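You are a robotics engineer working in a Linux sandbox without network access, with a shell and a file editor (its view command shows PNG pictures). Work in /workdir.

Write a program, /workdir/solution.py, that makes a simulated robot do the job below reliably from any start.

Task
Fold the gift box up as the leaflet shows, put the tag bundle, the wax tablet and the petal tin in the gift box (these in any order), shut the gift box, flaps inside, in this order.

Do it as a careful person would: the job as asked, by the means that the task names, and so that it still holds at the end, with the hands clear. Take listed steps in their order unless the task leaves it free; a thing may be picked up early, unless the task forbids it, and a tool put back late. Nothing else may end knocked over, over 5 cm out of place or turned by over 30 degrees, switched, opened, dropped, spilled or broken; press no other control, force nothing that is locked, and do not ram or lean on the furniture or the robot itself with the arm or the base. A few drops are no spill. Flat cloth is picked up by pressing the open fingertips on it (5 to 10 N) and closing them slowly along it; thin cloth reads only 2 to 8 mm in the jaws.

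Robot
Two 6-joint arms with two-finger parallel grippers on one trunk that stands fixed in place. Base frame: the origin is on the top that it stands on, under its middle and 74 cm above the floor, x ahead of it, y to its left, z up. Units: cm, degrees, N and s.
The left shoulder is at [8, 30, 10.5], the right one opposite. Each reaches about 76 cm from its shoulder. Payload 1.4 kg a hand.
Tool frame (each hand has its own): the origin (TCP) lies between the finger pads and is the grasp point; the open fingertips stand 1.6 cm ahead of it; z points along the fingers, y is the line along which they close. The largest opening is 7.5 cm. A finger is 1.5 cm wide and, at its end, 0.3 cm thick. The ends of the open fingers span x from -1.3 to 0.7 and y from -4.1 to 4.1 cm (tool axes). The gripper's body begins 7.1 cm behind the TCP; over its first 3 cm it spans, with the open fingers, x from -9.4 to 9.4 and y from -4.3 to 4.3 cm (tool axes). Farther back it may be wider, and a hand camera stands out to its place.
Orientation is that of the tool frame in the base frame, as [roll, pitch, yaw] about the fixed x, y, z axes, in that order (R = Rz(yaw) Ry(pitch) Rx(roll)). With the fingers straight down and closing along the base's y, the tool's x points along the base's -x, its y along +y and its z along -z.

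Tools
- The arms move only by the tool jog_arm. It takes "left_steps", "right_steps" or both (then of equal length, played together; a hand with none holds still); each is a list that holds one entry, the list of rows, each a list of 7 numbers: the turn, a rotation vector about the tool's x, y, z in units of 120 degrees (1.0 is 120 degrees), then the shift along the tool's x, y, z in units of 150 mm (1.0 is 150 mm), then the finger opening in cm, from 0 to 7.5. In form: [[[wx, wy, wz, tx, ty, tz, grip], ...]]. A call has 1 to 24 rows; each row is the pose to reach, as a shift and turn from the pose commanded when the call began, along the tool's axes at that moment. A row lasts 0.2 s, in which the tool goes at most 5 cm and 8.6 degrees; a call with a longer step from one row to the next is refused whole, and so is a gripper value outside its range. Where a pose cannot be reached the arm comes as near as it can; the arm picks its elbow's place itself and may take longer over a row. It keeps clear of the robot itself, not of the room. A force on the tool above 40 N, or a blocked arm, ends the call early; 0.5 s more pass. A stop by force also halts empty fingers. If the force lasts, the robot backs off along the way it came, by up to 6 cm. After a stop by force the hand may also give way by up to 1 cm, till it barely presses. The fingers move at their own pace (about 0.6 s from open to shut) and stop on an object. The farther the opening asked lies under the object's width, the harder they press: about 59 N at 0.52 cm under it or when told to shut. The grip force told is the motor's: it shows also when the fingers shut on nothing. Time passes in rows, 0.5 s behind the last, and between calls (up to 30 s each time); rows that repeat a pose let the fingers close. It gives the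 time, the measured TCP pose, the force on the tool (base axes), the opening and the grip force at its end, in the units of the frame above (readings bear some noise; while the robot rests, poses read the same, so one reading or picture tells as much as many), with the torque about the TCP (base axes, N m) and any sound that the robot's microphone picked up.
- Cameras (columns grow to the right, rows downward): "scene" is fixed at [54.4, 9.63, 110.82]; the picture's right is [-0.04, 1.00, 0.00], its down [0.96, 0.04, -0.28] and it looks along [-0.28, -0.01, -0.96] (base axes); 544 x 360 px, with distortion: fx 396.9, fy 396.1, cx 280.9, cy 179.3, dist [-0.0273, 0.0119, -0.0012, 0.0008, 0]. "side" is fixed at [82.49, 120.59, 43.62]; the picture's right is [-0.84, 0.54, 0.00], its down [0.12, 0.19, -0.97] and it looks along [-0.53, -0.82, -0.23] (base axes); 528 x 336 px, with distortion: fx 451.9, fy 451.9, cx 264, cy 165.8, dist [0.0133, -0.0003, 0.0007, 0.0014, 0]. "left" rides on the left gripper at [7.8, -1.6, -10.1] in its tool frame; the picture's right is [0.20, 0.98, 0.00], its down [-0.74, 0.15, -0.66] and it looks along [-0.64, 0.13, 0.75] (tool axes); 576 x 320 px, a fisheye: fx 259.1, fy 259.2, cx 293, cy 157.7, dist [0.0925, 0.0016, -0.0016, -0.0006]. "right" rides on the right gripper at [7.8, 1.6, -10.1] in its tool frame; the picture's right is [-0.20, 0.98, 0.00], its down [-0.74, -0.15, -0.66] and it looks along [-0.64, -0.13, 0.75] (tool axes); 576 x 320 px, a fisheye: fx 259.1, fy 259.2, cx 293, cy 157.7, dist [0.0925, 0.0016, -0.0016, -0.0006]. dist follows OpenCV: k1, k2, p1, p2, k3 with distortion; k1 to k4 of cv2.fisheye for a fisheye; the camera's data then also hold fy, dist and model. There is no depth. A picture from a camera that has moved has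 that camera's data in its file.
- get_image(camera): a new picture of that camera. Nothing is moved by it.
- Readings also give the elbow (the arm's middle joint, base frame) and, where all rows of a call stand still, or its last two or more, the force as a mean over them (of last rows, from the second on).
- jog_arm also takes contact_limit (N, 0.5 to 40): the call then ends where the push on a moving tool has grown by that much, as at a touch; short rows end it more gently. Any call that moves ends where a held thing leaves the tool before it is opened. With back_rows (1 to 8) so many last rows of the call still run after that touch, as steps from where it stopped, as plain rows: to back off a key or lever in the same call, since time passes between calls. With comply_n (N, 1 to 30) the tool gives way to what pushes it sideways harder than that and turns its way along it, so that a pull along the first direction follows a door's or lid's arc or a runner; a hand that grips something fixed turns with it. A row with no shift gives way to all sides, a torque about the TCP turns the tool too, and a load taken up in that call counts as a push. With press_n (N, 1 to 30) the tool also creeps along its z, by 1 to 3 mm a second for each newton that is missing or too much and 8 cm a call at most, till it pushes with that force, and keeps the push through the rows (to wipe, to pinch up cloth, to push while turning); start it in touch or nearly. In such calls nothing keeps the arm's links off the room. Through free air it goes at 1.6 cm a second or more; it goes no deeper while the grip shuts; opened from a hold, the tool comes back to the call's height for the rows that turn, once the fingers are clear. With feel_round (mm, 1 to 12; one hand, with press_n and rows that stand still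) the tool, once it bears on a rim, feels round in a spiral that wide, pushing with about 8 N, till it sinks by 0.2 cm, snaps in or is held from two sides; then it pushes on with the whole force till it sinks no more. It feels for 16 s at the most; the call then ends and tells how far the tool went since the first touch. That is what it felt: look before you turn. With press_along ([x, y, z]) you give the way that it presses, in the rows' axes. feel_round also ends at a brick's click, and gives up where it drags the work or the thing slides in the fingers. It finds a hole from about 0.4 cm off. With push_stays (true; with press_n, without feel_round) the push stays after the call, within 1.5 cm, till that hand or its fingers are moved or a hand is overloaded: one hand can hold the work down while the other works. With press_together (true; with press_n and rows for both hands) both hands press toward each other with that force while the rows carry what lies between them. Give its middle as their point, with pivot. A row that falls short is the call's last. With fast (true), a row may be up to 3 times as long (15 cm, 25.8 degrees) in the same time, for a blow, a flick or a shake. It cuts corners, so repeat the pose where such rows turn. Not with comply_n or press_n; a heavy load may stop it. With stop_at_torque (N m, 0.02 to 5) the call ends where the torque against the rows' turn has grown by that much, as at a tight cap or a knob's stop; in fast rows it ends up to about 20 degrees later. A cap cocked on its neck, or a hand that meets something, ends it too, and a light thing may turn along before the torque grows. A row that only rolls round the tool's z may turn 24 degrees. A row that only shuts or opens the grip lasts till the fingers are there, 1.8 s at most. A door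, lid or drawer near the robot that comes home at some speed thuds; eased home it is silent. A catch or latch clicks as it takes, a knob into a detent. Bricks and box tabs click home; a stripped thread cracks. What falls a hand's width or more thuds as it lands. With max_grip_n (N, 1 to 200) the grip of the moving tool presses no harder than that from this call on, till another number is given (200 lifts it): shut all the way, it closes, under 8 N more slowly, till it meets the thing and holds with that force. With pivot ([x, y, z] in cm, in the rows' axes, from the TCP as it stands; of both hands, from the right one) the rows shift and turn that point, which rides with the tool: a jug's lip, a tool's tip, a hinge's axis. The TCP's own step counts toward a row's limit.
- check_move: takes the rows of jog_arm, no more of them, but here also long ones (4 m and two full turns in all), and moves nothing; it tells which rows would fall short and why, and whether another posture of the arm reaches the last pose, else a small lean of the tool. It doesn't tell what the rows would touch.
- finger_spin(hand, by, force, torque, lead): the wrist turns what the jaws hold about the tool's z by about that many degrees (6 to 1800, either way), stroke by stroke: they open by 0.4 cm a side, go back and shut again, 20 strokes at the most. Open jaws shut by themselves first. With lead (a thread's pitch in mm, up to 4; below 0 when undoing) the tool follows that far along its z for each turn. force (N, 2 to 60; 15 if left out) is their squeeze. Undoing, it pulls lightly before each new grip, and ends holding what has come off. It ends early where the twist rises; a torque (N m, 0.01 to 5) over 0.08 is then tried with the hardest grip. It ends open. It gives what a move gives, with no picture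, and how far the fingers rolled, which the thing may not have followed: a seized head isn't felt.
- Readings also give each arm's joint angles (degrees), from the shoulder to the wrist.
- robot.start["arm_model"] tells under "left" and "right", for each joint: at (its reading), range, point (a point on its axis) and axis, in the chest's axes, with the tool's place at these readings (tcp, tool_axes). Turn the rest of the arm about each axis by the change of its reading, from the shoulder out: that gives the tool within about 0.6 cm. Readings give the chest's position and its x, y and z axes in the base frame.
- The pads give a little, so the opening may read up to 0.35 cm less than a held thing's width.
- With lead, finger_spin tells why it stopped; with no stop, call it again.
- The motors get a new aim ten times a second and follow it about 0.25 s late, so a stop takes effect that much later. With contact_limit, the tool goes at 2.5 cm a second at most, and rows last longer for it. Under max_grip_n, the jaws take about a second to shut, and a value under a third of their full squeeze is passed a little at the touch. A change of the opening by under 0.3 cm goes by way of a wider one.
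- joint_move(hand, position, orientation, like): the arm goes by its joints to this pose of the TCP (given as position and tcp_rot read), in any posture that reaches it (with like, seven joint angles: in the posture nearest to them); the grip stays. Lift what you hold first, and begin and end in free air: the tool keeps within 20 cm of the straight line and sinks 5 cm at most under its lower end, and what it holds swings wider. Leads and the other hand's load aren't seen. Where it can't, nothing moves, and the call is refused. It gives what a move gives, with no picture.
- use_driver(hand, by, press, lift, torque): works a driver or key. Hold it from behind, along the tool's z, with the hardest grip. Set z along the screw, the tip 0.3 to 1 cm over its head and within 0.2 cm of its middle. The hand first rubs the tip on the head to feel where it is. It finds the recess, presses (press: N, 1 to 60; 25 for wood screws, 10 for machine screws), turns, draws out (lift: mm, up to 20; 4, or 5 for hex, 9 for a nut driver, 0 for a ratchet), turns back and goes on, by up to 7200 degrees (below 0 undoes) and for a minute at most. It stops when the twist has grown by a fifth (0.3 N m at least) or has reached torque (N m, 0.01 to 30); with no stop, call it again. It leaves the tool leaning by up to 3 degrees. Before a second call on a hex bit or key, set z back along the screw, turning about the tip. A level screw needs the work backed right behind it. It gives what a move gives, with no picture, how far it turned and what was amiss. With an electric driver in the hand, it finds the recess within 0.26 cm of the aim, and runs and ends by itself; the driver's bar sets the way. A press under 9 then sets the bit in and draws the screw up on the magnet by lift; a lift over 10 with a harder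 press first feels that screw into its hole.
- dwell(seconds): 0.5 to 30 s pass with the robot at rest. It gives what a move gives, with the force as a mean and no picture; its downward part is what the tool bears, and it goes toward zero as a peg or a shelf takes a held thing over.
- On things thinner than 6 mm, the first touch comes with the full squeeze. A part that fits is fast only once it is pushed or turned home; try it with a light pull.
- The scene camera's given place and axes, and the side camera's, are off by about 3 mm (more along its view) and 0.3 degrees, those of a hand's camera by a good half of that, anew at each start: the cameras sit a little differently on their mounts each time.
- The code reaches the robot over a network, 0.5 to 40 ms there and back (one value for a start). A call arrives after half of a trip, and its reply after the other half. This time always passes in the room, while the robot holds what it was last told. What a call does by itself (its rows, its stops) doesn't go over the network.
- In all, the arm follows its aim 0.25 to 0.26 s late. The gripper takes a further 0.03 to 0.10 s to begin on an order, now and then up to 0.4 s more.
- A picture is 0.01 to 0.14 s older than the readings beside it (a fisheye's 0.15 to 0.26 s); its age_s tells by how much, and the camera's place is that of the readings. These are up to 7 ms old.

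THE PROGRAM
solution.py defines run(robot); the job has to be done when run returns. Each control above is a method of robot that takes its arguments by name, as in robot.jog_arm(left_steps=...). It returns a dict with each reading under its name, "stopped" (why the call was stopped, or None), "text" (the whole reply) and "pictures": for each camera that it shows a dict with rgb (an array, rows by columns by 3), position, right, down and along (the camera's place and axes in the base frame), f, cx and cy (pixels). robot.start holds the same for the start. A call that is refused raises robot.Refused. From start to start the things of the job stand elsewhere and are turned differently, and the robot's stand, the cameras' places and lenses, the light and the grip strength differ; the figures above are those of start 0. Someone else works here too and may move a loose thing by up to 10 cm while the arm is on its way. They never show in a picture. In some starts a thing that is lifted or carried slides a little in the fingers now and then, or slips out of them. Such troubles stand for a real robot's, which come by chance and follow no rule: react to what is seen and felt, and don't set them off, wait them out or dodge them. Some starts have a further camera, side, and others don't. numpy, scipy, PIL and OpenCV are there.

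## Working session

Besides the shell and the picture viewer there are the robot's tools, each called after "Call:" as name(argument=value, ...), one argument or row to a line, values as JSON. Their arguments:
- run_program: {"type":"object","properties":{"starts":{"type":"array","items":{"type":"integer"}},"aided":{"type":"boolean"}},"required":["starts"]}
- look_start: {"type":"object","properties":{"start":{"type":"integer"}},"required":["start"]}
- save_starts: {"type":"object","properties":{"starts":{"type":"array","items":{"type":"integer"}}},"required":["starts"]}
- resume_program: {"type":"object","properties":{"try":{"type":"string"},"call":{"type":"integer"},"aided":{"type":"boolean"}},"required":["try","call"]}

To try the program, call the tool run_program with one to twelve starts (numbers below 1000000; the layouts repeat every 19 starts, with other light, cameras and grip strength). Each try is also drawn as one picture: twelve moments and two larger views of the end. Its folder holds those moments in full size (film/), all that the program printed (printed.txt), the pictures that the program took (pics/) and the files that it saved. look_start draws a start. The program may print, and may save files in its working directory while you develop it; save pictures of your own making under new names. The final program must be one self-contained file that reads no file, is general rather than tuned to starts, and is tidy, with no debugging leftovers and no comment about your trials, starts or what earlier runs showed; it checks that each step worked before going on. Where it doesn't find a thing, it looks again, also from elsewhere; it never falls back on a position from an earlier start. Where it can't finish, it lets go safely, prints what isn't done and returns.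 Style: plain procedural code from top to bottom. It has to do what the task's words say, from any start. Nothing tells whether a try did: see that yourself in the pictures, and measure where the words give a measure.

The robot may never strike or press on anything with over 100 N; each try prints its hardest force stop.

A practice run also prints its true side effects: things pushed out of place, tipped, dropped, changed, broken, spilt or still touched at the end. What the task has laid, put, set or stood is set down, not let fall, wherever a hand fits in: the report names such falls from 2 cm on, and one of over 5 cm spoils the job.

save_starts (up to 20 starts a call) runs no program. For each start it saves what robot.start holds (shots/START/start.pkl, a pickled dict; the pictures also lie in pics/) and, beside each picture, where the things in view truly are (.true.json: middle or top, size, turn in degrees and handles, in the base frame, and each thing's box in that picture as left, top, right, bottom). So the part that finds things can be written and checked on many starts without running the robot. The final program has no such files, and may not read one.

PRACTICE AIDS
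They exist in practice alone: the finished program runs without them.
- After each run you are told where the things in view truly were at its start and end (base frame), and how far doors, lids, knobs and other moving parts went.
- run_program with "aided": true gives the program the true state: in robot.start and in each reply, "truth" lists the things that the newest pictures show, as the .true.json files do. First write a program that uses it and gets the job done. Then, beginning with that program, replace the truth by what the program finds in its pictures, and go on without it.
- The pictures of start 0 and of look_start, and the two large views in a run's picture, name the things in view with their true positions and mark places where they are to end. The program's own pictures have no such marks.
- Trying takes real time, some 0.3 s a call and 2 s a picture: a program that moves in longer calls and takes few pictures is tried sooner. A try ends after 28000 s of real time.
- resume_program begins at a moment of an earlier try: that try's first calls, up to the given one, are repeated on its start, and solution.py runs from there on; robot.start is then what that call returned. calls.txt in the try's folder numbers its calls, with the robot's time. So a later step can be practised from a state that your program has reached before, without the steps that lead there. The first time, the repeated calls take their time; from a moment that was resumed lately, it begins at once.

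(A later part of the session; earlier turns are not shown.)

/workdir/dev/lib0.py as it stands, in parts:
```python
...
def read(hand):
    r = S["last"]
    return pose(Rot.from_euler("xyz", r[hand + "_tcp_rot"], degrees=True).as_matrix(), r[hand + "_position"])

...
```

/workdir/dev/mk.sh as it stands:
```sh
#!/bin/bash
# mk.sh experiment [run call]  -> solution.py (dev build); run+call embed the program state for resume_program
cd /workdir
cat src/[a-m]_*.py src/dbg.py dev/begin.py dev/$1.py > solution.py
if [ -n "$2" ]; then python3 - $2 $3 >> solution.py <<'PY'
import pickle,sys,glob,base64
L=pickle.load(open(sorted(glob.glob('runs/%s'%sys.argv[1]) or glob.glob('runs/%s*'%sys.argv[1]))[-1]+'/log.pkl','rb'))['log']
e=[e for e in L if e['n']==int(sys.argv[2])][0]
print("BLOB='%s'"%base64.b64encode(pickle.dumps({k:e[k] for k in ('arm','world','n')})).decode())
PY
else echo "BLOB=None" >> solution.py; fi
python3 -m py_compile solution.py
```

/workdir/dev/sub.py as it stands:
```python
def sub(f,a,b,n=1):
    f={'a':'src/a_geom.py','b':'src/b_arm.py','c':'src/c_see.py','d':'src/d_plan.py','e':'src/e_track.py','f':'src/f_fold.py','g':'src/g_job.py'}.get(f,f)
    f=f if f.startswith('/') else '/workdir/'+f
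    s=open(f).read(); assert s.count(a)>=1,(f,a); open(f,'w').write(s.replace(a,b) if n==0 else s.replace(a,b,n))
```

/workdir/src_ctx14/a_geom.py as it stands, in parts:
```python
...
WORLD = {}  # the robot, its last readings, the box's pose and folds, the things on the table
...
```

```bash
cd /workdir; cat src/g_job.py
```

```text
# ---------------------------------------------------------------- steps
# A step has the ways to make it, notes what it is expected to bring about, and tells whether it is made.

WALL = ["front", "top", "inner"]
SLOTS = {"tag bundle": (-0.6, 4.6, 0), "wax tablet": (-0.4, -5.1, 0), "petal tin": (-0.3, -0.6, 90)}


def folding(label, result, least, ways, *arguments, handy=2.8):
    """A fold is made once the angles named in its expected result add up to `least`."""
    return {"label": label, "ways": lambda: ways(*arguments), "loose": list(result), "handy": handy,
            "expect": lambda: WORLD.update(folds={**WORLD["folds"], **result}),
            "made": lambda: sum(WORLD["folds"][name] for name in result) >= least}


def shifting(goal):
    ways = ways_to_carry if is_tray() else ways_to_drag
    return {"label": "move the box within reach", "ways": lambda: ways(goal), "expect": lambda: move_box(goal), "loose": ["box"] + WALL * is_tray(),
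            "made": lambda: is_near(WORLD["box"], {"pose": goal}), "handy": 3.0}


def putting(name, label, goals, made, means):
    def expect():
        WORLD["things"] = {**WORLD["things"], **{name: goal for _, goal in goals()[:1]}}

    return {"label": label, "ways": lambda: (way for ways in means for way in ways(name, goals())), "expect": expect, "loose": [name],
            "made": made, "handy": 3.0}


def packing(name):
    def is_packed():
        x, y, _ = apply(inverse(WORLD["box"]) @ WORLD["things"][name], filling(name)[:, :3]).T
        return -5.5 < x.min() and x.max() < 4.2 and np.abs(y).max() < 8

    def slots():
        x, y, yaw = SLOTS[name]
        if name not in OBLONG and all(map(is_inside, OBLONG)):
            y = (y + np.mean(aisle())) / 2
        return [(0, WORLD["box"] @ shifted(CARD * UP) @ on_table(x, y, yaw))] * bool(stands_safely())

    return putting(name, "put the %s in" % name, slots, is_packed, [ways_to_put])


def aisle():
    """Where along the box the two oblong things face each other."""
    middles = np.array([apply(inverse(WORLD["box"]), WORLD["things"][name][:3, 3])[1] for name in OBLONG])
    return middles - np.sign(middles) * [THINGS[name][1] / 2 for name in OBLONG]


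def spreading():
    def expect():
        for name, now, wanted in zip(OBLONG, aisle(), (2.9, -3.9)):
            WORLD["things"] = {**WORLD["things"], name: shifted((wanted - now) * WORLD["box"][:3, 1]) @ WORLD["things"][name]}

    return {"label": "make room for the tin", "ways": ways_to_spread, "expect": expect, "loose": OBLONG, "handy": 3.0,
            "made": lambda: is_inside("petal tin") or np.ptp(aisle()) > 6.1 and all(map(is_inside, OBLONG))}


def parking(name, ground):
    return putting(name, "move the %s aside" % name, lambda: free_spots(name, ground, 5),
                   lambda: is_inside(name) or cdist(ground, footprint(name)).min() > 2.4, [ways_to_put, ways_to_slide])


def fetching(name):
    return putting(name, "get the %s into the open" % name, lambda: free_spots(name, swept_ground(WORLD["box"]), max(0, cramp(WORLD["things"][name]) - 2)),
                   lambda: True, [ways_to_put, ways_to_slide])


def are_tabs_home():
    """One press will do once both tabs have been heard to click; otherwise it takes three."""
    return WORLD["presses"] > 2 * (WORLD["clicks"] < 2)


TRAY = [folding("raise a side", {("side", s): 83}, 68, ways_to_raise_side, s) for s in (1, -1)] \
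    + [dict(folding("turn an ear in", {(ear, s): 81}, least, ways_to_turn_ear, (ear, s)), loose=[("side", s), (ear, s)])
       for s in (1, -1) for ear, least in (("front ear", 66), ("back ear", 76))] \
    + [folding("raise the front wall", {"front": 52, "top": 1}, 38, ways_to_raise_front),
       folding("crease the front wall's top", {"top": 47, "inner": 6}, 36, ways_to_crease_top)]
LOCK = [dict(folding("lock the inner wall", LOCKED, 0, ways_to_roll_wall), loose=WALL + [("back ear", 1), ("back ear", -1)], made=is_tray)]
TABS = [dict(LOCK[0], label="press the tabs home", ways=ways_to_press_home, loose=WALL, made=are_tabs_home)]
BACK = [dict(folding("raise the back wall", {"back": 48, "lid": 0}, 30, ways_to_raise_back), loose=["back", "lid"] + WALL)]
LID = [folding("turn a wing in", {("wing", s): 84}, 74, ways_to_turn_wing, s) for s in (1, -1)] \
    + [folding("turn the flap in", {"flap": 70}, 48, ways_to_turn_flap)]
SHUT = [folding("shut the lid", {"back": 87, "lid": 93}, 169, ways_to_shut, handy=1.5)]


def set_bounds(pictures):
    """The room behind, right and left that is known to be free: up to a wall that is seen, far out where the floor is seen,
    and otherwise what the robot and the things take up."""
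    balls = np.vstack([arm_balls(hand, ARM[hand]["home"], WIDE) + [0, 0, 0, 1.5] for hand in HANDS]
                      + [[*ARM[hand]["points"][0], 9] for hand in HANDS] + [[*T[:3, 3], 10] for T in WORLD["things"].values()] + [[0, 0, 0, 9]])
    ahead, aside, _ = apply(inverse(WORLD["table"]), balls[:, :3]).T
    taken = {s: (s * aside + balls[:, 3]).max() for s in (-1, 1)}
    sides = [s * (most + 50 if WORLD["open"][s] else (find_wall(pictures, s) or most + 1) - 1) for s, most in taken.items()]
    WORLD["bounds"] = ((ahead - balls[:, 3]).min(), *sides)


def footprint(name, spot=None):
    return apply(WORLD["things"][name] if spot is None else spot, filling(name)[:, :3])[:, :2]


def cramp(spot):
    """How many cm nearer to the mast, an arm's foot or a wall, and farther back, a spot is than a hand would like."""
    place, aside, (_, right, left) = spot[:2, 3], (inverse(WORLD["table"]) @ spot)[1, 3], WORLD["bounds"]
    near = max(0, 17 - np.linalg.norm(place + [2, 0]), *(21 - np.linalg.norm(place - ARM[hand]["points"][0][:2]) for hand in HANDS))
    return near + max(0, right + 13 - aside, aside + 13 - left) + max(0, 8 - place[0], abs(place[1]) - 24 - place[0]) / 3


def free_spots(name, ground, most):
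    """The best few spots for a thing, with their costs: surely on the table, clear of that ground and of the other things, and cramped so much at most."""
    start, spots = WORLD["things"][name], []
    known = apply(inverse(WORLD["table"]), [0 * UP, *(T[:3, 3] for T in WORLD["things"].values()), *(ARM[hand]["points"][0] for hand in HANDS)])
    taken = np.vstack([ground] + [footprint(other) for other in THINGS if other != name])
    for way, azimuth in itertools.product((3.5, 6, 9, 13, 18, 25, 35, 50), range(0, 360, 15)):
        spot = shifted(way * heading(azimuth)) @ start
        (ahead, aside, _), clearance = apply(inverse(WORLD["table"]), spot[:3, 3]), cdist(taken, footprint(name, spot)).min()
        if known[:, 0].min() < ahead < -5.5 and known[:, 1].min() - 2.5 < aside < known[:, 1].max() + 2.5 and clearance > 3.5 and cramp(spot) <= most:
            spots.append((way / 40 + cramp(spot) / 4 + 4 / min(clearance, 12) - 0.4, spot))
    spots.sort(key=lambda spot: spot[0])
    return [spot for k, spot in enumerate(spots) if all(np.linalg.norm(spot[1] - other) > 2 for _, other in spots[:k])][:8]


def stands_at_edge():
    """Poses of the blank with its front over the table's edge, the handiest first."""
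    middle = apply(inverse(WORLD["table"]), [20, 0, 0])[1]
    return [WORLD["table"] @ shifted([-2, middle + aside, 0]) for aside in (0, 1.5, -1.5, 4, -4, 7, -7, 11, -11)]


def stands_on_table():
    """Poses of the tray on the table that it can be taken to without touching the mast, the handiest first."""
    points = np.vstack(list(box_points(np.eye(4), WORLD["folds"]).values()))
    wide = 1 if WORLD["open"][1] or not WORLD["open"][-1] else -1
    handy = [(23, -9, -90), (22, -11, -103), (21, -8, -90), (23, -4, -82), (22, -3, -120), (22, -5, -65), (19, -9, -105), (22, 4, -60)]
    others = list(itertools.product((20, 25), (-7, 0, 7), (0, -40, -85, -120)))
    for s, (x, y, yaw) in [(s, stand) for stands in (handy, others) for s in (wide, -wide) for stand in stands]:
        box = on_table(x, y * s, yaw * s)
        beyond = apply(inverse(WORLD["table"]) @ box, GRIDS["floor"])[:, 0].max()
        if beyond < 2 and min(gap(carried(T, np.c_[points, 0 * points[:, 0]]), MAST) for T in on_the_way(box, 20)[3:]) > 0.5:
            yield box


def box_stands():
    return stands_on_table() if is_tray() else stands_at_edge()


def plan(step):
    return cheapest(map(choose, step["ways"]()))


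def plan_from_here(step):
    """The best of a step's plans that begin where the hands are."""
    ways = ({hand: [option for option in options[hand] if is_near(aimed(hand), option[1][0])] for hand in options} for options in step["ways"]())
    return cheapest(map(choose, ways))


def swept_ground(goal):
    """The points of the table that the box passes low over on its way to a goal."""
    points = np.vstack(list(box_points(np.eye(4), WORLD["folds"]).values()))
    return np.vstack([apply(box, points[points[:, 2] < 4])[:, :2] for box in on_the_way(goal, 8)])


def clearing(goal):
    """The steps that move aside what lies in the box's way to a goal."""
    return [step for step in (parking(name, swept_ground(goal)) for name in THINGS) if not step["made"]()]


def state():
    return {key: WORLD[key] for key in ("box", "folds", "things")}


def rehearse(given, steps):
    """The costs of as many of the steps as could be made in a row, once the given ones are made."""
    real, costs = state(), []
    for step in given:
        step["expect"]()
    for step in steps:
        cost = plan(step)[0]
        if cost >= IMPOSSIBLE:
            break
        costs.append(cost / step["handy"])
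        step["expect"]()
    WORLD.update(real)
    return costs


def stand_cost(goal, steps):
    """What the steps would cost with the box standing there: more for things that must give way, and for steps that can't be made."""
    moves = [] if goal is WORLD["box"] else clearing(goal) + [shifting(goal)]
    costs = rehearse(moves, steps)
    ahead = rehearse([], moves) if costs else []
    if costs: print("   rehearse", goal[:2, 3], "%.0f" % yaw_of(goal), np.round(ahead, 1), np.round(costs, 1))  # DEV
    if not costs or len(ahead) < len(moves):
        return np.inf
    return 1.8 * max(costs + ahead) + 0.6 * np.mean(costs) + 0.8 * len(moves[1:]) + 3 * (1 - len(costs) / len(steps)) ** 0.5


def relocate(stands, steps):
    """Take the box to the stand that suits the steps best, if there is one."""
    cost, goal = cheapest((stand_cost(box, steps), box) for box in itertools.chain([WORLD["box"]], stands()))
    if cost < np.inf and goal is not WORLD["box"]:
        make(clearing(goal), list)
        attempt(shifting(goal))


# ---------------------------------------------------------------- carrying steps out

def retire():
    """Both hands go to where they wait, the higher one first."""
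    hands = sorted(HANDS, key=lambda hand: -aimed(hand)[2, 3])
    done = any(all([reach(hand, rest_stop(hand), np.inf) for hand in hands]) for _ in range(3))
    for hand in HANDS:
        ARM[hand]["slack"] = np.zeros(6)
    return done


def views(hand, count):
    """Stops with ample room from which a hand's camera sees the box, in postures as unlike each other as can be."""
    chance, shape = np.random.default_rng(0), box_shape()
    target = apply(WORLD["box"], [-3, 0, shape[0].maxes[2]])
    R, distances = Rotation.from_quat(chance.normal(size=(9000, 4))).as_matrix(), chance.uniform(20, 38, 9000)
    sights = np.outer(distances, [-0.35, 0, 0.94]) + ARM[hand]["mount"][:3, 3]
    tools = pose(R, target + chance.normal(0, [3, 3, 0], (9000, 3)) - np.einsum("nij,nj->ni", R, sights))
    qs = joints_for(hand, tools)
    good = (room(hand, qs) > 12) & (np.abs(qs[:, 0]) < 80) & (tools[:, 2, 3] > target[2] + 9) & (tools[:, 2, 2] < -0.5)
    options = [(distance / 100, [stop(T, WIDE, shape=shape)]) for distance, T in zip(distances[good], tools[good])]
    stops = [path[0] for cost, path in shortlist(hand, options, 16 * count) if cost < 1.5]
    postures, chosen = np.array([joints_for(hand, point["pose"]) * [1, 1, 1, 1, 1, 0.6] for point in stops]), [0] * bool(stops)
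    while len(chosen) < min(count, len(stops)):
        chosen.append(cdist(postures, postures[chosen]).min(1).argmax())
    return [stops[k] for k in sorted(chosen, key=lambda k: postures[k, 5])]


def tour(hand, stops, camera):
    """A camera's pictures with the hand at each of the stops that it can get to."""
    retire()
    return [look(camera) for point in stops if shortlist(hand, [(0, [dict(point, shape=box_shape())])], 1) and reach(hand, point)]


def look_round(count):
    """Pictures by each hand from so many sides of the box, and of the scene with each arm swung aside and with both at rest."""
    pictures = [picture for hand in HANDS for picture in tour(hand, views(hand, count), hand)]
    pictures += [picture for hand in HANDS for picture in tour(hand, [rest_stop(hand, 70)], "scene")]
    retire()
    return pictures + [look("scene")]


def look_aside():
    """Pictures by each hand of the table beyond its arm, which hides it from the scene's camera."""
    return [picture for hand in HANDS for picture in tour(hand, [rest_stop(hand, 12, (-35, 32, -5, 33, 98))], hand)]


def examine(pictures, loose, other):
    """Take stock from these pictures and the scene's; failing that, look again from elsewhere."""
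    return observe(pictures + [look("scene")], loose, other) or observe(look_round(2), loose, other) \
        or observe(look_aside() + look_round(1), loose, other)


def back_out(hand, path):
    """Stop pushing, take what has been lifted back the way it came, let go and draw the fingers back."""
    poses, width = [aimed(hand)], WORLD["readings"][hand + "_width"]
    grip = min(WIDE, width + 1.5 * (0.05 < width < 3 or width > ARM[hand]["grip"] + 0.04))
    if "lifts" in path[0] and width > ARM[hand]["grip"] + 0.4:
        reached = np.argmin([np.linalg.norm(point["pose"] - poses[0]) + 0.6 * k for k, point in enumerate(path[2:])])
        poses = [point["pose"] for point in path[reached + 2:1:-1]]
    follow({hand: [stop(T, ARM[hand]["grip"], step=1.0) for T in poses]}, rest=1)
    T = aimed(hand)
    follow({hand: [stop(T, grip)]}, rest=2)
    for way in (-5 * T[:3, 2], 5 * UP, -3 * T[:3, 2], 3 * UP):
        if follow({hand: [stop(shifted(way) @ T, grip, step=1.0), stop(shifted(1.5 * way + 2 * UP) @ T, grip, step=1.0)]}):
            break


def shut_lid(paths):
    """Plough the lid over, tuck its flap in till it is seen to be behind the front wall, and only then press the lid home."""
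    behind, ahead = paths

    def run_rows(rows):
        return work({behind: lid_path(paths[behind][0]["stance"], rows), ahead: front_path(paths[ahead][0]["stance"], rows)})

    going = work({hand: path[:4 + len(PLOUGHING)] for hand, path in paths.items()})
    for _ in range(3):
        if going and run_rows(TUCKING):
            WORLD["folds"] = {**WORLD["folds"], "back": 90, "lid": 88, "flap": 88}
            observe([look(ahead), look(behind), look("scene")], ["lid", "flap"], WORLD["folds"])
            if WORLD["folds"]["lid"] > 80 and WORLD["folds"]["flap"] > np.interp(WORLD["folds"]["lid"], [80, 86], [75, 57]):
                return run_rows(PRESSING)
        going = going and run_rows(LIFTING)
    return False


def perform(paths):
    """Run the working hand's path, while the other waits, holds the box down, or runs its own in step."""
    worker, helper = paths
    if len(paths[helper]) == len(paths[worker]):
        return shut_lid(paths) if "stance" in paths[worker][0] else work(paths)
    if len(paths[helper]) == 1:
        return work({worker: paths[worker]}, max_grip_n=paths[worker][0].get("squeeze", 25))
    return follow({helper: paths[helper]}) and work({worker: paths[worker]}, max_grip_n=200) and follow({helper: paths[helper][-2::-1]})


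def shun(paths):
    """Note that these paths have failed."""
    for hand, path in paths.items():
        ARM[hand]["failed"] = [*ARM[hand]["failed"], inverse(WORLD["box"]) @ path[0]["pose"]]


def approach(step, limit):
    """Bring the hands to a step, look again from there and plan it anew. Gives that plan, if one costs about the limit at most."""
    for _ in range(4):
        cost, paths = plan(step)
        show(step["label"], cost, paths)  # DEV
        if cost >= limit:
            break
        there = retire() and all(reach(hand, paths[hand][0]) for hand in reversed(paths))
        pictures = [look(hand) for hand in paths if len(paths[hand]) > 1]
        if examine(pictures, [name for name in step["loose"] if name in THINGS], WORLD["folds"]) and there:
            for picture in pictures:
                ARM[picture["camera"]]["slack"] = picture["slack"]
            true_cost, true_paths = plan_from_here(step)
            if true_cost > cost + 0.7: show("  anew", true_cost, true_paths)  # DEV
            if true_cost < min(cost + 2, IMPOSSIBLE):
                return true_paths
        shun(paths)
    retire()
    return None


def attempt(step, limit=IMPOSSIBLE):
    """Run a step and look at what came of it. False if there is no way to do it, or its outcome isn't made out."""
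    paths = approach(step, limit)
    if not paths:
        return False
    before, busy = state(), [hand for hand in paths if len(paths[hand]) > 1]
    WORLD["clicks"] *= is_tray()
    performed, other = perform(paths), before["folds"]
    step["expect"]()
    if not performed:
        print("   FAILED")  # DEV
        other = WORLD["folds"]
        WORLD.update(before)
        for hand in busy:
            back_out(hand, paths[hand])
    pictures = [look(hand) for hand in busy]
    retire()
    seen = examine(pictures, step["loose"], other)
    tell("after " + step["label"], full=True)  # DEV
    shun(paths)
    if step["made"]():
        for hand in HANDS:
            ARM[hand]["failed"] = []
    if not seen:
        raise Unfinished("could not see what came of trying to " + step["label"])
    return True


def get_at(steps, stands):
    """Attempt the first of the steps. Where that isn't handy, its thing is first slid into the open, or the box moved."""
    names, limit = [name for name in THINGS if name in steps[0]["loose"] and not is_inside(name)], steps[0]["handy"]
    for more in range(3):
        fetches = [fetching(name) for name in names if more or cramp(WORLD["things"][name]) > 3.5]
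        if attempt(steps[0], limit + more) or any(map(attempt, fetches)) and attempt(steps[0], limit + more):
            return
        relocate(stands, fetches * (more == 1) + steps)
    attempt(steps[0])


def make(steps, stands=box_stands):
    """Make the steps in their order, each till it is seen to be made."""
    tries = [0] * len(steps)
    while due := [k for k, step in enumerate(steps) if not step["made"]()]:
        step, tries[due[0]] = steps[due[0]], tries[due[0]] + 1
        if tries[due[0]] > 4:
            raise Unfinished("could not " + step["label"])
        get_at([steps[k] for k in due], stands)
        WORLD["presses"] = (WORLD["presses"] + (step in TABS)) * is_tray()


# ---------------------------------------------------------------- the job

def calibrate():
    """Look at the flat blank from all round, to learn where the hands truly are. Gives the pictures once they all agree."""
    for _ in range(3):
        pictures = look_round(6)
        search_box(pictures[-1:], range(-180, 180, 15))
        fit_calibration(pictures)
        print("cal", len(pictures), np.array([outline_share([picture]) for picture in pictures]), ARM["left"]["errors"][:9], ARM["right"]["errors"][:9])  # DEV
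        cameras = [picture["camera"] for picture in pictures]
        if min(map(cameras.count, HANDS)) > 2 and all(outline_share([picture]) > 0.5 for picture in pictures):
            return pictures
        for hand in HANDS:
            set_errors(hand, np.zeros(15))
    raise Unfinished("could not make out the flat gift box")


def survey(robot):
    """Find the blank, the table's edge and the things."""
    WORLD.update(robot=robot, readings=dict(robot.start), slip=np.zeros(6), box=np.eye(4), folds=dict.fromkeys(FOLDS, 0.0), things={}, clicks=0, presses=0)
    for hand in HANDS:
        set_up_arm(hand, robot.start)
    scene = develop(robot.start["pictures"]["scene"], "scene")
    search_box([scene], range(-180, 180, 15))
    WORLD["table"], WORLD["open"] = find_table(scene)
    set_bounds([scene])
    pictures = calibrate()
    for name in THINGS:
        if not (find_thing(pictures[::-1], name, 65) or find_thing(look_aside() + look_round(1), name, 65)):
            raise Unfinished("could not find the " + name)
    checked(pictures, list(THINGS), dict(WORLD), WORLD["folds"], True)  # DEV
    set_bounds(pictures)


def pack():
    """Put the oblong things in, the handier first, or failing that the other, and the tin between them. Gives those steps."""
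    first, second, tin = map(packing, [*sorted(OBLONG, key=lambda name: cramp(WORLD["things"][name])), "petal tin"])
    try:
        make(LOCK + TABS + [first, second, spreading(), tin])
    except Unfinished:
        make(LOCK + [second, first, tin])
    return [first, second, tin]


def run(robot):
    """Handling the tray loosens its tabs, so they are pressed home again before each stage, and a wall that springs open is locked anew."""
    try:
        survey(robot)
        for steps in (TRAY + LOCK, LOCK + TABS + BACK, LOCK + TABS + LID):
            make(steps)
            WORLD["presses"] = 0
        make(LOCK + pack() + LID + SHUT)
        print("Done: the gift box is folded, packed and shut.")
    except Unfinished as reason:
        print("Not done: %s." % reason)
```

```bash
cd /workdir; cat dev/begin.py; cat dev/all.py; cat src/dbg.py; cat dev/dryall.sh; cat dev/lay.py | head -40
```

```text
import builtins
DIAG=open('diag.txt','w')
def print(*a,**k):
    builtins.print(*a,**k,file=DIAG); DIAG.flush()
    if str(a[0]).startswith(('Not done','Done','cpu')): builtins.print(*a)
_run=run; _survey=survey
def survey(robot):
    if BLOB: load_state(robot,BLOB); resume()
    else: _survey(robot)
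    after_survey()
def resume(): pass
def after_survey(): pass
def run(robot):
    t=time.process_time()
    try: _run(robot)
    except Exception as e:
        import traceback; print(traceback.format_exc()); print('Not done: CRASH',repr(e))
    finally: dump(robot); print("cpu %.0f calls %d time %.0f"%(time.process_time()-t,len(LOG),WORLD["readings"]["time"]))
def sync():
    WORLD['box']=true_box(); WORLD['folds']={**WORLD['folds'],**true_folds()}; WORLD['things']={**WORLD['things'],**true_things()}
def wait(t): note(WORLD['robot'].dwell(seconds=t))
_look=look
def look(camera):
    p=_look(camera); p['n']=LOG[-1]['n']; return p

import pickle, time, os
np.set_printoptions(precision=2, suppress=True, linewidth=170)
LOG=[]; TRUTH={}; OBS=[]
def note(reply):
    WORLD["readings"].update(reply)
    WORLD["clicks"] = WORLD.get("clicks",0) + str(reply.get("heard")).count("click")
    if reply.get("truth"): TRUTH.update({x["name"]:x for x in reply["truth"]})
    LOG.append({"n":len(LOG)+1+WORLD.get("n0",0),"r":reply,"arm":{h:dict(ARM[h]) for h in ARM},"world":{k:(dict(v) if isinstance(v,dict) else v) for k,v in WORLD.items() if k not in("robot","readings")}})
    extra=[l for l in reply["text"].split("\n") if not l.startswith(("time","left_","right_","chest","left joints","right joints","stops so far","hardest press","taken","every row"))]
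    if extra: print("   [%d]"%LOG[-1]["n"],"; ".join(extra).replace("out of reach, approached as far as the arm can","short")[:200])
    return reply
SHORT = {"right front ear": "FE+", "left front ear": "FE-", "right back ear": "BE+", "left back ear": "BE-", "right side": "S+", "left side": "S-", "front wall": "FW", "wall top": "WT", "inner wall": "IW", "back wall": "BW", "lid": "LID", "lid flap": "FLAP", "right lid wing": "W+", "left lid wing": "W-"}
PIV={'back wall':(-6.25,0),'front wall':(6.25,0),'left side':(0,-9.15),'right side':(0,9.15)}
def true_box(truth=None):
    t={x['name']:x for x in (truth or WORLD["readings"].get("truth",[]))}; a=[];b=[]
    for n,p in PIV.items():
        if 'gift box '+n in t: a.append(complex(*p)); b.append(complex(*t['gift box '+n]['pivot'][:2]))
    if len(a)<2:
        if 'gift box' in t: return on_table(*t['gift box']['centre'][:2],t['gift box']['yaw']-90)
        return WORLD["box"]
    a=np.array(a);b=np.array(b); r=np.sum((b-b.mean())*np.conj(a-a.mean())); r/=abs(r); c=b.mean()-r*a.mean()
    return on_table(c.real,c.imag,np.degrees(np.angle(r)))
TOLD={}
def tell(label,*hands,full=False):
    t={x["name"]:x for x in WORLD["readings"].get("truth",[])}
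    B=true_box(); D=inverse(WORLD["box"])@B
    out="[%d] %s:"%(len(LOG)+WORLD.get("n0",0),label)
    if max(abs(D[0,3]),abs(D[1,3]),abs(yaw_of(D))/6)>0.12: out+=" box(%.1f %.1f %.1f)"%(D[0,3],D[1,3],yaw_of(D))
    if "gift box" in t and t["gift box"]["tilt"]: out+=" tilt%g"%t["gift box"]["tilt"]
    for n,s in SHORT.items():
        if "gift box "+n in t:
            a=t["gift box "+n]["now"]
            if abs(a-(0 if full else TOLD.get(s,0)))>0.9: out+=" %s=%.0f"%(s,a); TOLD[s]=a
    for h in hands:
        f=lambda v:"(%s)"%" ".join("%.1f"%x for x in v)
        p=apply(inverse(B)@where(h),TIP)
        out+=" | %s tip%s d%s F%s"%(h[0],f(p),f(p-apply(inverse(B)@aimed(h),TIP)),"(%.0f %.0f %.0f)"%tuple(B[:3,:3].T@WORLD["readings"][h+"_wrist_force"]))
        if 0.05<WORLD["readings"][h+"_width"]<7.3: out+=" w%.2f"%WORLD["readings"][h+"_width"]
    print(out)
def save_state(name):
    pickle.dump({"arm":ARM,"world":{k:v for k,v in WORLD.items() if k not in("robot","readings")},"n":len(LOG)+WORLD.get("n0",0)},open("state_%s.pkl"%name,"wb"))
    print("STATE",name,"at call",len(LOG)+WORLD.get("n0",0))
def load_state(robot,blob):
    import base64
    d=pickle.loads(base64.b64decode(blob))
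    ARM.update({h:{"failed":[],"stuck":np.zeros((0,6)),"slack":np.zeros(6),**a} for h,a in d["arm"].items()}); WORLD.update(d["world"]); WORLD.update(robot=robot,readings=dict(robot.start),n0=d["n"])
def dump(robot):
    pickle.dump({"log":LOG,"obs":OBS,"start":robot.start},open("log.pkl","wb"))
def chk(label,hand,Ts,grip,other=None,ogrip=0):
    q=joints_for(hand,np.reshape(Ts,(-1,4,4))); o=OTHER[hand]
    oq=ARM[o]['aim'] if other is None else joints_for(o,other)
    b=arm_balls(hand,q,grip)
    print("%s: room %.0f self %.1f other %.1f/%.1f table %.1f"%(label,room(hand,q).min(),self_gap(hand,q,grip),gap(b,arm_balls(o,oq,ogrip)),gap(arm_balls(hand,q,grip,False),arm_balls(o,oq,ogrip,False)),(b[:,4:HAND,2]-b[:,4:HAND,3]).min()),q[room(hand,q).argmin()].round(0))
TRUE_NAME={"right front ear":("front ear",1),"left front ear":("front ear",-1),"right back ear":("back ear",1),"left back ear":("back ear",-1),"right side":("side",1),"left side":("side",-1),"front wall":"front","wall top":"top","inner wall":"inner","back wall":"back","lid":"lid","lid flap":"flap","right lid wing":("wing",1),"left lid wing":("wing",-1)}
def true_folds():
    return {TRUE_NAME[x["name"][9:]]:x["now"] for x in WORLD["readings"].get("truth",[]) if x["name"][9:] in TRUE_NAME}
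def show(label,cost,paths):
    out="PLAN %s %.2f"%(label,cost); bw=[]
    for h,path in (paths or {}).items():
        qs=joints_for(h,np.array([p["pose"] for p in path])); bw.append(both_ways(h,path))
        T=inverse(WORLD["box"])@path[min(1,len(path)-1)]["pose"]; z=T[:3,2]
        out+=" | %s az%.0f dip%.0f cam%.0f"%(h[0],np.degrees(np.arctan2(z[1],z[0])),np.degrees(np.arcsin(np.clip(-z[2],-1,1))),yaw_of(T))+"".join(" %s %.1f"%m for m in margins(h,path,qs) if m[1]<1.5)
    if len(bw)==2: out+=" | gap %.1f"%arms_gap(*bw)
    print(out); return paths
def why(l,h,opts,n=2):
    R=[]
    for c,p in opts:
        qs=joints_for(h,np.array([x['pose'] for x in p])); m=dict(margins(h,p,qs)); R.append((sum(strain(v) for v in m.values())-min(m['joints'],0),c,m,qs))
    for t,c,m,qs in sorted(R,key=lambda r:r[0])[:n]:
        print('WHY',l,h[0],'%.1f c=%.2f'%(t,c),' '.join('%s %.1f'%kv for kv in m.items() if kv[1]<1),qs[0].astype(int),qs[room(h,qs).argmin()].astype(int))
NAME={v:SHORT[k] for k,v in TRUE_NAME.items()}
def true_things():
    return {n:shifted(t['foot_top_z'][0]*UP)@on_table(*t['centre'][:2],t['yaw']+90) for n,t in TRUTH.items() if n in THINGS}
def checked(pictures,loose,expected,before,seen):
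    OBS.append({'pics':[p['n'] for p in pictures],'loose':loose,'before':before,'world':{k:expected[k] for k in ('box','folds','things')}})
    out="[%d] see %s%s %.2f"%(pictures[-1]['n'],"" if seen else "UNSEEN ",",".join(NAME.get(k,k[:3]) for k in loose),outline_share(pictures))
    out+="".join(" %s=%.0f"%(NAME[k],WORLD['folds'][k]) for k in loose if k in FOLDS)
    D=inverse(expected['box'])@WORLD['box']
    if np.hypot(*D[:2,3])>0.5 or abs(yaw_of(D))>2: out+=" moved(%.1f %.1f %.1f)"%(D[0,3],D[1,3],yaw_of(D))
    for p in pictures:
        if p['camera'] in HANDS and len(pictures)<4:
            out+=" sl%s(%.1f %.1f %.1f)"%(p['camera'][0],*(WORLD['box'][:3,:3].T@(np.radians(p['slack'])@levers(p['camera'],p['joints']))))
    if TRUTH:
        D=inverse(true_box())@WORLD['box']; out+=" ERR box(%.2f %.2f %.1f)"%(D[0,3],D[1,3],yaw_of(D))
        out+="".join(" %s %.0f/%.0f"%(NAME[k],WORLD['folds'][k],v) for k,v in true_folds().items() if abs(v-WORLD['folds'][k])>5)
        for n,T in true_things().items():
            if n in WORLD['things']:
                D=inverse(T)@WORLD['things'][n]
                if n in loose or np.hypot(*D[:2,3])>0.7: out+=" %s(%.1f %.1f %.0f)"%(n[:3],D[0,3],D[1,3],yaw_of(D))
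    print(out)
#!/bin/bash
export OMP_NUM_THREADS=1 OPENBLAS_NUM_THREADS=1; cd /workdir; mkdir -p /tmp/dry; rm -f /tmp/dry/*
echo ${@:-$(seq 0 18)} | tr ' ' '\n' | xargs -P2 -I{} sh -c 'python3 dev/dry.py {} > /tmp/dry/{}.txt 2>&1'
exec(open('/workdir/dev/off.py').read())
def layout(s):
    th={}
    for f in glob.glob('/workdir/shots/%d/pics/*.true.json'%s):
        for t in json.load(open(f))['things']: th[t['name']]=t
    return true_box(list(th.values())),th
def setup(s):
    st=pickle.load(open('/workdir/shots/%d/start.pkl'%s,'rb'))
    WORLD.update(readings=dict(st), slip=np.zeros(6), folds={}, clicks=0,presses=0)
    for h in HANDS: set_up_arm(h,st)
    WORLD['box']=layout(s)[0]
    return st
def world(s):
    st=setup(s); WORLD['folds']={n:0. for n in FOLDS}
    WORLD['table'],WORLD['open']=find_table(develop(st['pictures']['scene'],'scene'))
    WORLD['things']={n:on_table(*t['centre'][:2],t['yaw']+90) for n,t in layout(s)[1].items() if n in THINGS}
    set_bounds([develop(st['pictures']['scene'],'scene')]); return st
```

```bash
cd /workdir; sed -i 's/WORLD.update(d\["world"\]); WORLD.update(robot/WORLD.update({"presses":0,**d["world"]}); WORLD.update(robot/' src/dbg.py; time dev/dryall.sh 0 3; cat /tmp/dry/0.txt | cut -c1-1500; echo; cat /tmp/dry/3.txt | cut -c1-1500
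```

```text
== START 0
raise a side inf;    rehearse [34.1   0.02] 0 [0.3] [0.1 0.1 0.2 0.6 0.2 0.4 0.1 0.8 0.9]
move box withi 0.8l; raise a side 0.7l; raise a side 0.3r; turn an ear in 0.6l; turn an ear in 1.5l; turn an ear in 0.7r; turn an ear in 1.3r; raise front wa 0.2r; crease front w 2.1l; lock inner wal 2.3l; press tabs hom 1.3r; Traceback (most recent call last):
  File "/workdir/dev/dry.py", line 48, in <module>
    survey=lambda r:None; R.Refused=KeyboardInterrupt; run(WORLD['robot'])
                                                       ~~~^^^^^^^^^^^^^^^^
  File "g_job", line 428, in run
  File "g_job", line 375, in make
  File "g_job", line 362, in get_at
  File "g_job", line 331, in attempt
  File "/workdir/dev/dry.py", line 31, in approach
    p=_approach(step,limit)
  File "g_job", line 311, in approach
  File "g_job", line 148, in plan
  File "d_plan", line 193, in cheapest
  File "f_fold", line 259, in ways_to_raise_back
  File "f_fold", line 232, in handling
TypeError: can't multiply sequence by non-int of type 'numpy.bool'

== START 3
raise a side inf;    rehearse [30.46 10.41] 45 [0.4] [0.5 0.6 0.1 0.2 0.6 1.1 0.1 0.9 0.6]
move box withi 1.1l; raise a side 1.4l; raise a side 2.7r; turn an ear in 0.4l; turn an ear in 0.7l; turn an ear in 1.6l; turn an ear in 4.7l;    rehearse [30.17 10.03] 44 [] [1.7 0.1 0.9 0.6]
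Traceback (most recent call last):
  File "/workdir/dev/dry.py", line 48, in <module>
    survey=lambda r:None; R.Refused=KeyboardInterrupt; run(WORLD['robot'])
                                                       ~~~^^^^^^^^^^^^^^^^
  File "g_job", line 428, in run
  File "g_job", line 375, in make
  File "g_job", line 364, in get_at
  File "g_job", line 200, in relocate
  File "d_plan", line 193, in cheapest
  File "g_job", line 200, in <genexpr>
  File "g_job", line 189, in stand_cost
  File "g_job", line 19, in shifting
    if 'thing' in p[0]: LAST[p[0]['thing']]=p[-3]['pose']@inverse(p[2]['pose'])@WORLD['things'][p[0]['thing']]
    
TypeError: can't multiply sequence by non-int of type 'numpy.bool'
real	0m38.462s
user	1m15.107s
sys	0m0.184s
```

```bash
cd /workdir; grep -n "see\|after\|PLAN" runs/076_start102/diag.txt | sed -n '/\[29[0-9]\]/,$p' | cut -c1-220 | head -40; echo; grep -n "see\|after\|PLAN\|FAILED" runs/076_start107/diag.txt | tail -32 | cut -c1-200
```

```text
306:[496] see pet 0.93 sll(0.0 0.0 0.0) ERR box(-0.24 0.10 -0.1) pet(-0.6 0.3 54)
310:[502] see pet 0.94 sll(-0.1 -0.1 -0.2) ERR box(-0.21 0.11 0.1) pet(-0.4 -0.5 30)
311:[502] after get the petal tin into the open: box(0.2 -0.1 -0.1) FE+=90 BE+=84 S+=89 FW=89 WT=90 IW=89 BW=38 FLAP=71 W+=85 W-=86
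312:PLAN put the petal tin in 1.14 | l az45 dip90 cam-135 itself 0.7 | r az128 dip75 cam-63 | gap 12.4
313:[505] see pet 0.94 sll(-0.4 -0.4 -0.3) ERR box(-0.17 0.20 -0.2) pet(-0.4 -0.3 15)
314:PLAN   anew inf
315:PLAN put the petal tin in 0.92 | l az75 dip90 cam-105 | r az128 dip75 cam-63 | gap 12.3
316:[509] see pet 0.95 sll(-0.3 -0.3 -0.3) ERR box(-0.19 0.13 -0.1) pet(-0.4 -0.3 13)
323:[518] see pet 0.94 sll(-0.2 -0.2 -0.4) ERR box(-0.22 0.12 -0.1) pet(-0.5 -0.1 -1)
324:[518] after put the petal tin in: box(0.2 -0.1 0.1) FE+=90 BE+=84 S+=89 FW=89 WT=90 IW=89 BW=38 FLAP=71 W+=85 W-=86
325:PLAN shut the lid 15.08 | l az19 dip36 cam-78 | r az-180 dip68 cam90 walls 0.2 | gap 0.3
327:PLAN move the box within reach 0.42 | r az90 dip90 cam-90 | l az121 dip73 cam-64 joints 1.4 | gap 25.5
328:[521] see  0.94 slr(0.2 -0.0 -0.0) ERR box(-0.24 0.13 -0.1)
331:   FAILED
332:[529] see box 0.95 slr(-0.0 0.1 -0.0) ERR box(-0.27 0.13 0.2)
333:[529] after move the box within reach: box(0.3 -0.1 -0.2) FE+=90 BE+=85 S+=89 FW=89 WT=90 IW=89 BW=39 FLAP=71 W+=85 W-=86
334:PLAN shut the lid 14.70 | l az19 dip36 cam-78 | r az-180 dip68 cam90 walls 0.5 | gap 0.3
336:PLAN move the box within reach 0.69 | r az90 dip75 cam-90 | l az120 dip73 cam-64 joints 1.4 | gap 23.0
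337:[532] see  0.95 slr(0.2 -0.0 -0.1) ERR box(-0.27 0.09 0.2)
340:   FAILED
341:[540] see box 0.95 slr(0.3 -0.0 -0.3) ERR box(-0.30 0.12 -0.1)
342:[540] after move the box within reach: box(0.3 -0.1 0.1) FE+=90 BE+=85 S+=89 FW=89 WT=90 IW=89 BW=39 FLAP=71 W+=85 W-=86
343:PLAN shut the lid 14.56 | l az19 dip36 cam-78 | r az-180 dip68 cam90 walls 0.8 | gap 0.3
345:PLAN move the box within reach 0.92 | r az90 dip90 cam-90 | l az120 dip73 cam-65 joints 1.4 | gap 24.5
346:[543] see  0.94 slr(0.2 -0.0 -0.0) ERR box(-0.25 0.09 -0.0)
350:   FAILED
351:[552] see box 0.96 moved(4.9 5.1 11.7) slr(0.1 -0.0 0.1) ERR box(-0.22 0.19 0.2)
352:[552] after move the box within reach: box(0.2 -0.2 -0.2) FE+=90 FE-=90 BE+=84 S+=89 FW=89 WT=91 IW=88 LID=-1 FLAP=71 W+=85 W-=86
353:PLAN shut the lid 3.10 | l az19 dip36 cam-78 | r az180 dip68 cam-90 walls 0.0 | gap 1.7
354:[557] see  0.93 sll(-0.1 -0.0 0.0) slr(-0.0 0.1 0.1) ERR box(-0.06 0.20 0.0)
355:PLAN   anew inf
356:PLAN shut the lid inf
```

```bash
cd /workdir; grep -n -A4 "^def is_tray" src/*.py; grep -n "is_tray()" src/*.py | cut -c1-200; sed -n 195,290p src/f_fold.py; grep -n "see\|after\|PLAN\|FAILED" runs/076_start102/diag.txt | tail -24 | cut -c1-200
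```

```text
src/e_track.py:130:def is_tray():
src/e_track.py-131-    """Only a locked front wall stays upright."""
src/e_track.py-132-    return WORLD["folds"]["front"] > 74
src/e_track.py-133-
src/e_track.py-134-
src/e_track.py:130:def is_tray():
src/e_track.py:167:    if is_tray():
src/f_fold.py:53:    return is_tray() and max(map(overhang, PANELS["floor"][3])) < 3.5
src/f_fold.py:232:    for (cost, motion), s, lean, y in itertools.product(motions * is_tray(), (1, -1), (0, 15, 30, 45), (0, 4)):
src/g_job.py:18:    ways = ways_to_carry if is_tray() else ways_to_drag
src/g_job.py:19:    return {"label": "move the box within reach", "ways": lambda: ways(goal), "expect": lambda: move_box(goal), "loose": ["box"] + WALL * is_tray(),
src/g_job.py:144:    return stands_on_table() if is_tray() else stands_at_edge()
src/g_job.py:335:    WORLD["clicks"] *= is_tray()
src/g_job.py:376:        WORLD["presses"] = (WORLD["presses"] + (step in TABS)) * is_tray()
    the hand is then pitched, so that its other fingertip first draws the front wall upright.
    The jaws close on both walls, and slide down them to push the tabs home.
    Unless these click, the jaws slide down again, then more firmly, and at last press on the wall's top."""
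    folds, now = stages({}, {"front": 90, "top": 70}, {"top": 90, "inner": 90}), WORLD["folds"]
    shape, sprung = box_shape(touched=FRONT_WALL), now["top"] + now["inner"] > 80
    if sprung:
        x = apply(panel_poses(now)["front"], [10.55, 0, 0])[0] - 2.5
        way = [(x, 10, 3.8, 0, 0), (x, 7, 3.8, 0, 0), (x, 4.6, 3.8, 0, 1), (x - 0.9, 4.6, 3.6, 2, 1),
               (3.2, 4.6, 3.4, 4, 0), (3.4, 4.3, 3.2, 3, 2), (3.4, 3.8, 3.2, 1, 8)]
    else:
        spots = [apply(panel_poses({**now, "front": front, "top": now["top"] + more})["inner"], [13.8, 0, 0])[::2]
                 for front, more in ((now["front"], 0), (62, 3), (80, 8), (90, 20))]
        way = [(spots[0][0] + 1.2, 10, 5, 0, 0), (*spots[0] + [1.2, 0.2], 5, 0, 0), (*spots[1], 5, 1, 0), (*spots[2], 5, 2, 0),
               (*spots[3], 5, 3, 2), (2.8, min(4.8, spots[3][1]), 4.6, 2, 6), (3.2, 3.7, 3.7, 0, 8)]
    way += [(3.3, 3.4, 3.4, 0, 8), (3.4, 2.8, 3.2, 0, 9), (3.7, 1.9, 2.8, 0, 9), (4.2, 1.4, 2.3, 0, 6), (4.7, 1.1, 1.7, 0, 3)]
    pinch = [(5.9, 1.2, 0.2, 0), (5.5, 1.2, 0.2, 0), (6.3, 1.2, 0.2, 0), (5.9, 1.2, 0.87, 0), (5.9, 0.7, 0.87, 12),
             (6.1, 0.5, 0.87, 18), (5.9, 0.6, 0.87, 0)]
    again = [(5.3, 1.1, 2.4, 0), (5.6, 1.1, 1.8, 0), *pinch, (5.9, 1, 1.5, 0), (5.9, 2.4, 1.5, -4), (5.9, 2.2, 0.78, 0), (5.9, 1.8, 0.78, 13),
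             (5.9, 1.4, 0.78, 19), (6.1, 1.1, 0.78, 20), (5.7, 1.1, 0.78, 20), (5.9, 1.2, 0.78, 0)]
    for hand in nearest_first(WORLD["box"][:3, 3]):
        s, options = SIDE[hand], []
        for lean, y in itertools.product((0, 12, 24, 36), (0, 2 * s)):
            R = across(s, lean)
            path = [at_box(across(s, lean, np.interp(z, [2.8, 4.6], [0, 20 * sprung])), [x, y, z], grip, [-back, 0, -down], 0.8,
                           TIP - R[0] * grip / 2, shape=shape) for x, z, grip, back, down in way]
            for k, point in enumerate(path[3:]):
                point.update(insist=np.array([1, 1, 6]) if k in (2, 3) else 6)
            path += [at_box(R, [x, y, z], grip, -down * UP, rest=1, width=(0.6, 2.2 + grip)) for x, z, grip, down in pinch]
            path += [at_box(R, [x, y, z], grip, -down * UP, rest=1, width=(0.6, 3), unless=2) for x, z, grip, down in again]
            path += [at_box(R, [5.9, y, 1.3], 3.0, rest=1, shape=shape), at_box(R, [5.9, y, 7], 3.0, rest=0)]
            options.append((lean / 100 + abs(y) / 10, path + pressing_home(R, 5.75, y, 18, unless=2) + [at_box(R, [5.9, y, 9], 3.0)]))
        yield {hand: options, OTHER[hand]: holding(OTHER[hand], [(-3, -2 * s), (-3, -5 * s), (-1.5, -5 * s)], folds)}


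def handling(motions, squeeze):
    """Options for gripping the double front wall and taking the tray through a motion: a cost, and poses with a downward push."""
    shape = box_shape(touched=FRONT_WALL)
    for (cost, motion), s, lean, y in itertools.product(motions * is_tray(), (1, -1), (0, 15, 30, 45), (0, 4)):
        grip = placed(across(s, lean), [5.9, y * s, 2.3], TIP)
        held = [stop(box @ grip, 0.3, -down * UP, 1.2) for box, down in motion]
        for point in (held[0], held[-1]):
            point.update(rest=2, width=(0.6, 1.5))
        before = [beside(held[0], 6 * UP, 4.2, shape=shape, lifts=True, squeeze=squeeze), beside(held[0], 0 * UP, 3.2, step=1.0, rest=1, shape=shape)]
        yield cost + lean / 100 + y / 10, before + held + [beside(held[-1], 0 * UP, 2.8, rest=2), beside(held[-1], 6 * UP, 2.8, step=1.2)]


def ways_to_carry(goal):
    boxes = on_the_way(goal, 4)
    motion = [(box, 0) for box in [boxes[0], *(shifted(0.4 * UP) @ box for box in boxes), goal]]
    for hand in nearest_first(apply(goal, [FRONT, 0, 0])):
        yield {hand: handling([(0, motion)], 25), OTHER[hand]: resting(OTHER[hand])}


def ways_to_raise_back():
    """The tray is tipped over on its back wall, which the table holds flat. It is drawn ahead while it is still low,
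    and comes back far enough ahead for the rising lid to clear the mast."""
    motions, clear = [], np.clip(32 + inverse(WORLD["box"])[0, 3], 0, 3.5) * np.repeat([0, 1, 0], [6, 4, 1])
    tipped, drawn, downs = np.transpose([(0, 0, 0), (0.15, 0.5, 2), (0.35, 0.75, 4), (0.55, 0.8, 7), (0.8, 0.9, 10), (1, 1, 10),
                                         (0.8, 0.8, 1), (0.55, 0.55, 0), (0.35, 0.35, 0), (0.15, 0.15, 0), (0, 0, 0)])
    for top, ahead in itertools.product((90, 80, 70), (0, 3, 6)):
        motion = [(WORLD["box"] @ shifted([x, 0, 0]) @ about([-FRONT, 0, CARD / 2], [0, -1, 0], angle), down)
                  for x, angle, down in zip(np.maximum(ahead * drawn * top / 90, clear), top * tipped, downs)]
        motions.append(((90 - top) / 12 + ahead / 10, motion))
    for hand in HANDS:
        options = list(handling(motions, 200))
        for _, path in options:
            path[7].update(rest=1, wait=30)
        yield {hand: options, OTHER[hand]: resting(OTHER[hand])}


def ways_to_press_home():
    """A firm press with the fingertips' width across the wall seats the tabs fully.
    Where the front overhangs the table, the other hand holds the floor down meanwhile."""
    shape, options = box_shape(touched=FRONT_WALL), []
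    for roll, lean, y in itertools.product((90, -90), (0, 12, -12, 24, -24), (0, 2, -2)):
        R = across(1, lean) @ turn(UP, roll)
        above = at_box(R, [5.8, y, 8], shape=shape)
        options.append((abs(lean) / 50 + abs(y) / 10, [above, *pressing_home(R, 5.75, y, 28, shape=shape), above]))
    for hand in nearest_first(apply(WORLD["box"], [FRONT, 0, 0])):
        places = list(itertools.product((-4.5, -3.7), (-5, -2, 2, 5)))
        yield {hand: options, OTHER[hand]: holding(OTHER[hand], places, [{}]) if overhang((FRONT, 0)) > -2 else resting(OTHER[hand])}


def floor_places(y):
    return [(3, y), (0.5, y), (-2.5, y)]


def ways_to_turn_wing(s):
    """A hand grips the wing from the flap's end and turns it as far as it goes."""
    name = ("wing", s)
    for hand in nearest_first(apply(WORLD["box"], [-18, 10 * s, 0])):
        options = []
        for first in (20, 32):
            marks = [{name: max(first, WORLD["folds"][name])}, {name: 143}, {name: 88}]
            options += twisting(name, marks, [(first / 100, (-18, 10.9 * s), -slant * s) for slant in (8, 15, 21, 26)], 30)
        yield {hand: options, OTHER[hand]: holding(OTHER[hand], floor_places(-3 * s), stages(*marks))}
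113:PLAN crease the front wall's top 2.07 | l az-90 dip60 cam90 | r az43 dip62 cam174 fingers 0.4 | gap 2.2
114:[253] see  0.96 sll(-0.1 -0.0 0.1) slr(-0.1 0.1 0.2) ERR box(0.12 -0.07 0.4)
126:[272] see WT,IW 0.91 WT=59 IW=-9 sll(-0.0 -0.0 0.3) slr(0.0 0.1 0.2) ERR box(0.12 -0.09 0.6) IW -9/1 WT 59/47
127:[272] after crease the front wall's top: box(-0.1 0.1 -0.6) FE+=83 FE-=83 BE+=81 BE-=83 S+=82 S-=80 FW=53 WT=47 IW=1
128:PLAN lock the inner wall 2.21 | l az-90 dip66 cam90 palm 0.4 fingers 1.4 | r az8 dip50 cam-90 | gap 2.4
129:[277] see  0.94 sll(0.1 0.0 0.5) slr(-0.0 0.0 -0.0) ERR box(0.03 -0.08 0.2) IW -9/1 WT 58/47
153:[306] see FW,WT,IW,BE+,BE- 0.97 FW=89 WT=87 IW=92 BE+=81 BE-=84 sll(-0.1 -0.1 0.3) slr(-0.0 0.1 0.2) ERR box(0.13 -0.05 -0.0) WT 87/80 IW 92/98
154:[306] after lock the inner wall: box(-0.1 0.1 0.0) FE+=90 FE-=90 BE+=81 BE-=83 S+=89 S-=89 FW=89 WT=80 IW=98
155:PLAN press the tabs home 1.22 | l az-90 dip66 cam180 | r az85 dip75 cam-175 | gap 3.4
156:[311] see  0.97 sll(-0.0 -0.1 0.4) slr(-0.0 -0.1 0.0) ERR box(0.19 -0.07 -0.1) WT 87/80 IW 92/98
162:[323] see FW,WT,IW 0.93 FW=89 WT=87 IW=92 sll(-0.1 -0.1 0.5) slr(0.1 -0.1 0.3) ERR box(0.20 0.05 0.1)
163:[323] after press the tabs home: box(-0.2 -0.1 -0.1) FE+=90 FE-=90 BE+=81 BE-=83 S+=89 S-=89 FW=89 WT=90 IW=89
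164:PLAN raise the back wall 1.66 | l az-90 dip75 cam90 joints 1.0 | r az-3 dip67 cam173 joints 1.2 | gap 17.7
165:[326] see  0.99 sll(-0.0 0.1 0.1) ERR box(0.07 -0.04 0.2)
176:[337] see BW,LID 0.83 BW=20 LID=-13 moved(1.9 0.1 -2.8) sll(-0.1 0.1 -0.5) ERR box(1.58 -0.18 -1.2) FE+ 90/84 FE- 90/84 IW 92/62 WT 87/54 FW 89/54
177:[337] after raise the back wall: box(-1.6 0.1 1.2) FE+=84 FE-=84 BE+=83 BE-=84 S+=86 S-=86 FW=54 WT=54 IW=62 W-=1
178:PLAN raise the back wall 1.66 | l az-90 dip60 cam90 | r az-0 dip67 cam176 joints 1.2 | gap 23.1
182:[340] see  0.94 moved(-1.3 0.2 1.2) sll(0.0 0.0 0.2) ERR box(0.26 0.00 0.1) IW 92/62 WT 83/54 FE+ 90/84 FE- 90/84
186:   FAILED
191:[348] see UNSEEN BW,LID 0.00 BW=25 LID=-0 sll(0.0 0.0 0.0) ERR box(21.07 -4.50 101.5)
199:[370] see UNSEEN BW,LID 0.00 BW=25 LID=-0 ERR box(21.07 -4.50 101.5)
206:[391] see UNSEEN BW,LID 0.00 BW=25 LID=-0 ERR box(21.07 -4.50 101.5)
207:[391] after raise the back wall: box(8.6 19.8 -101.5)
208:Not done: could not see what came of trying to raise the back wall.
```

```bash
cd /workdir; python3 - <<'E'
exec(open('/workdir/dev/sub.py').read())
sub('e','return WORLD["folds"]["front"] > 74','return bool(WORLD["folds"]["front"] > 74)')
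E
cat > dev/x60.py <<'E'
def after_survey(): WORLD['presses']=3
E
dev/mk.sh x60 076_start102 323; (dev/dryall.sh 0 3 7 11 > /dev/null 2>&1 &)
```

```text
(no output)
```

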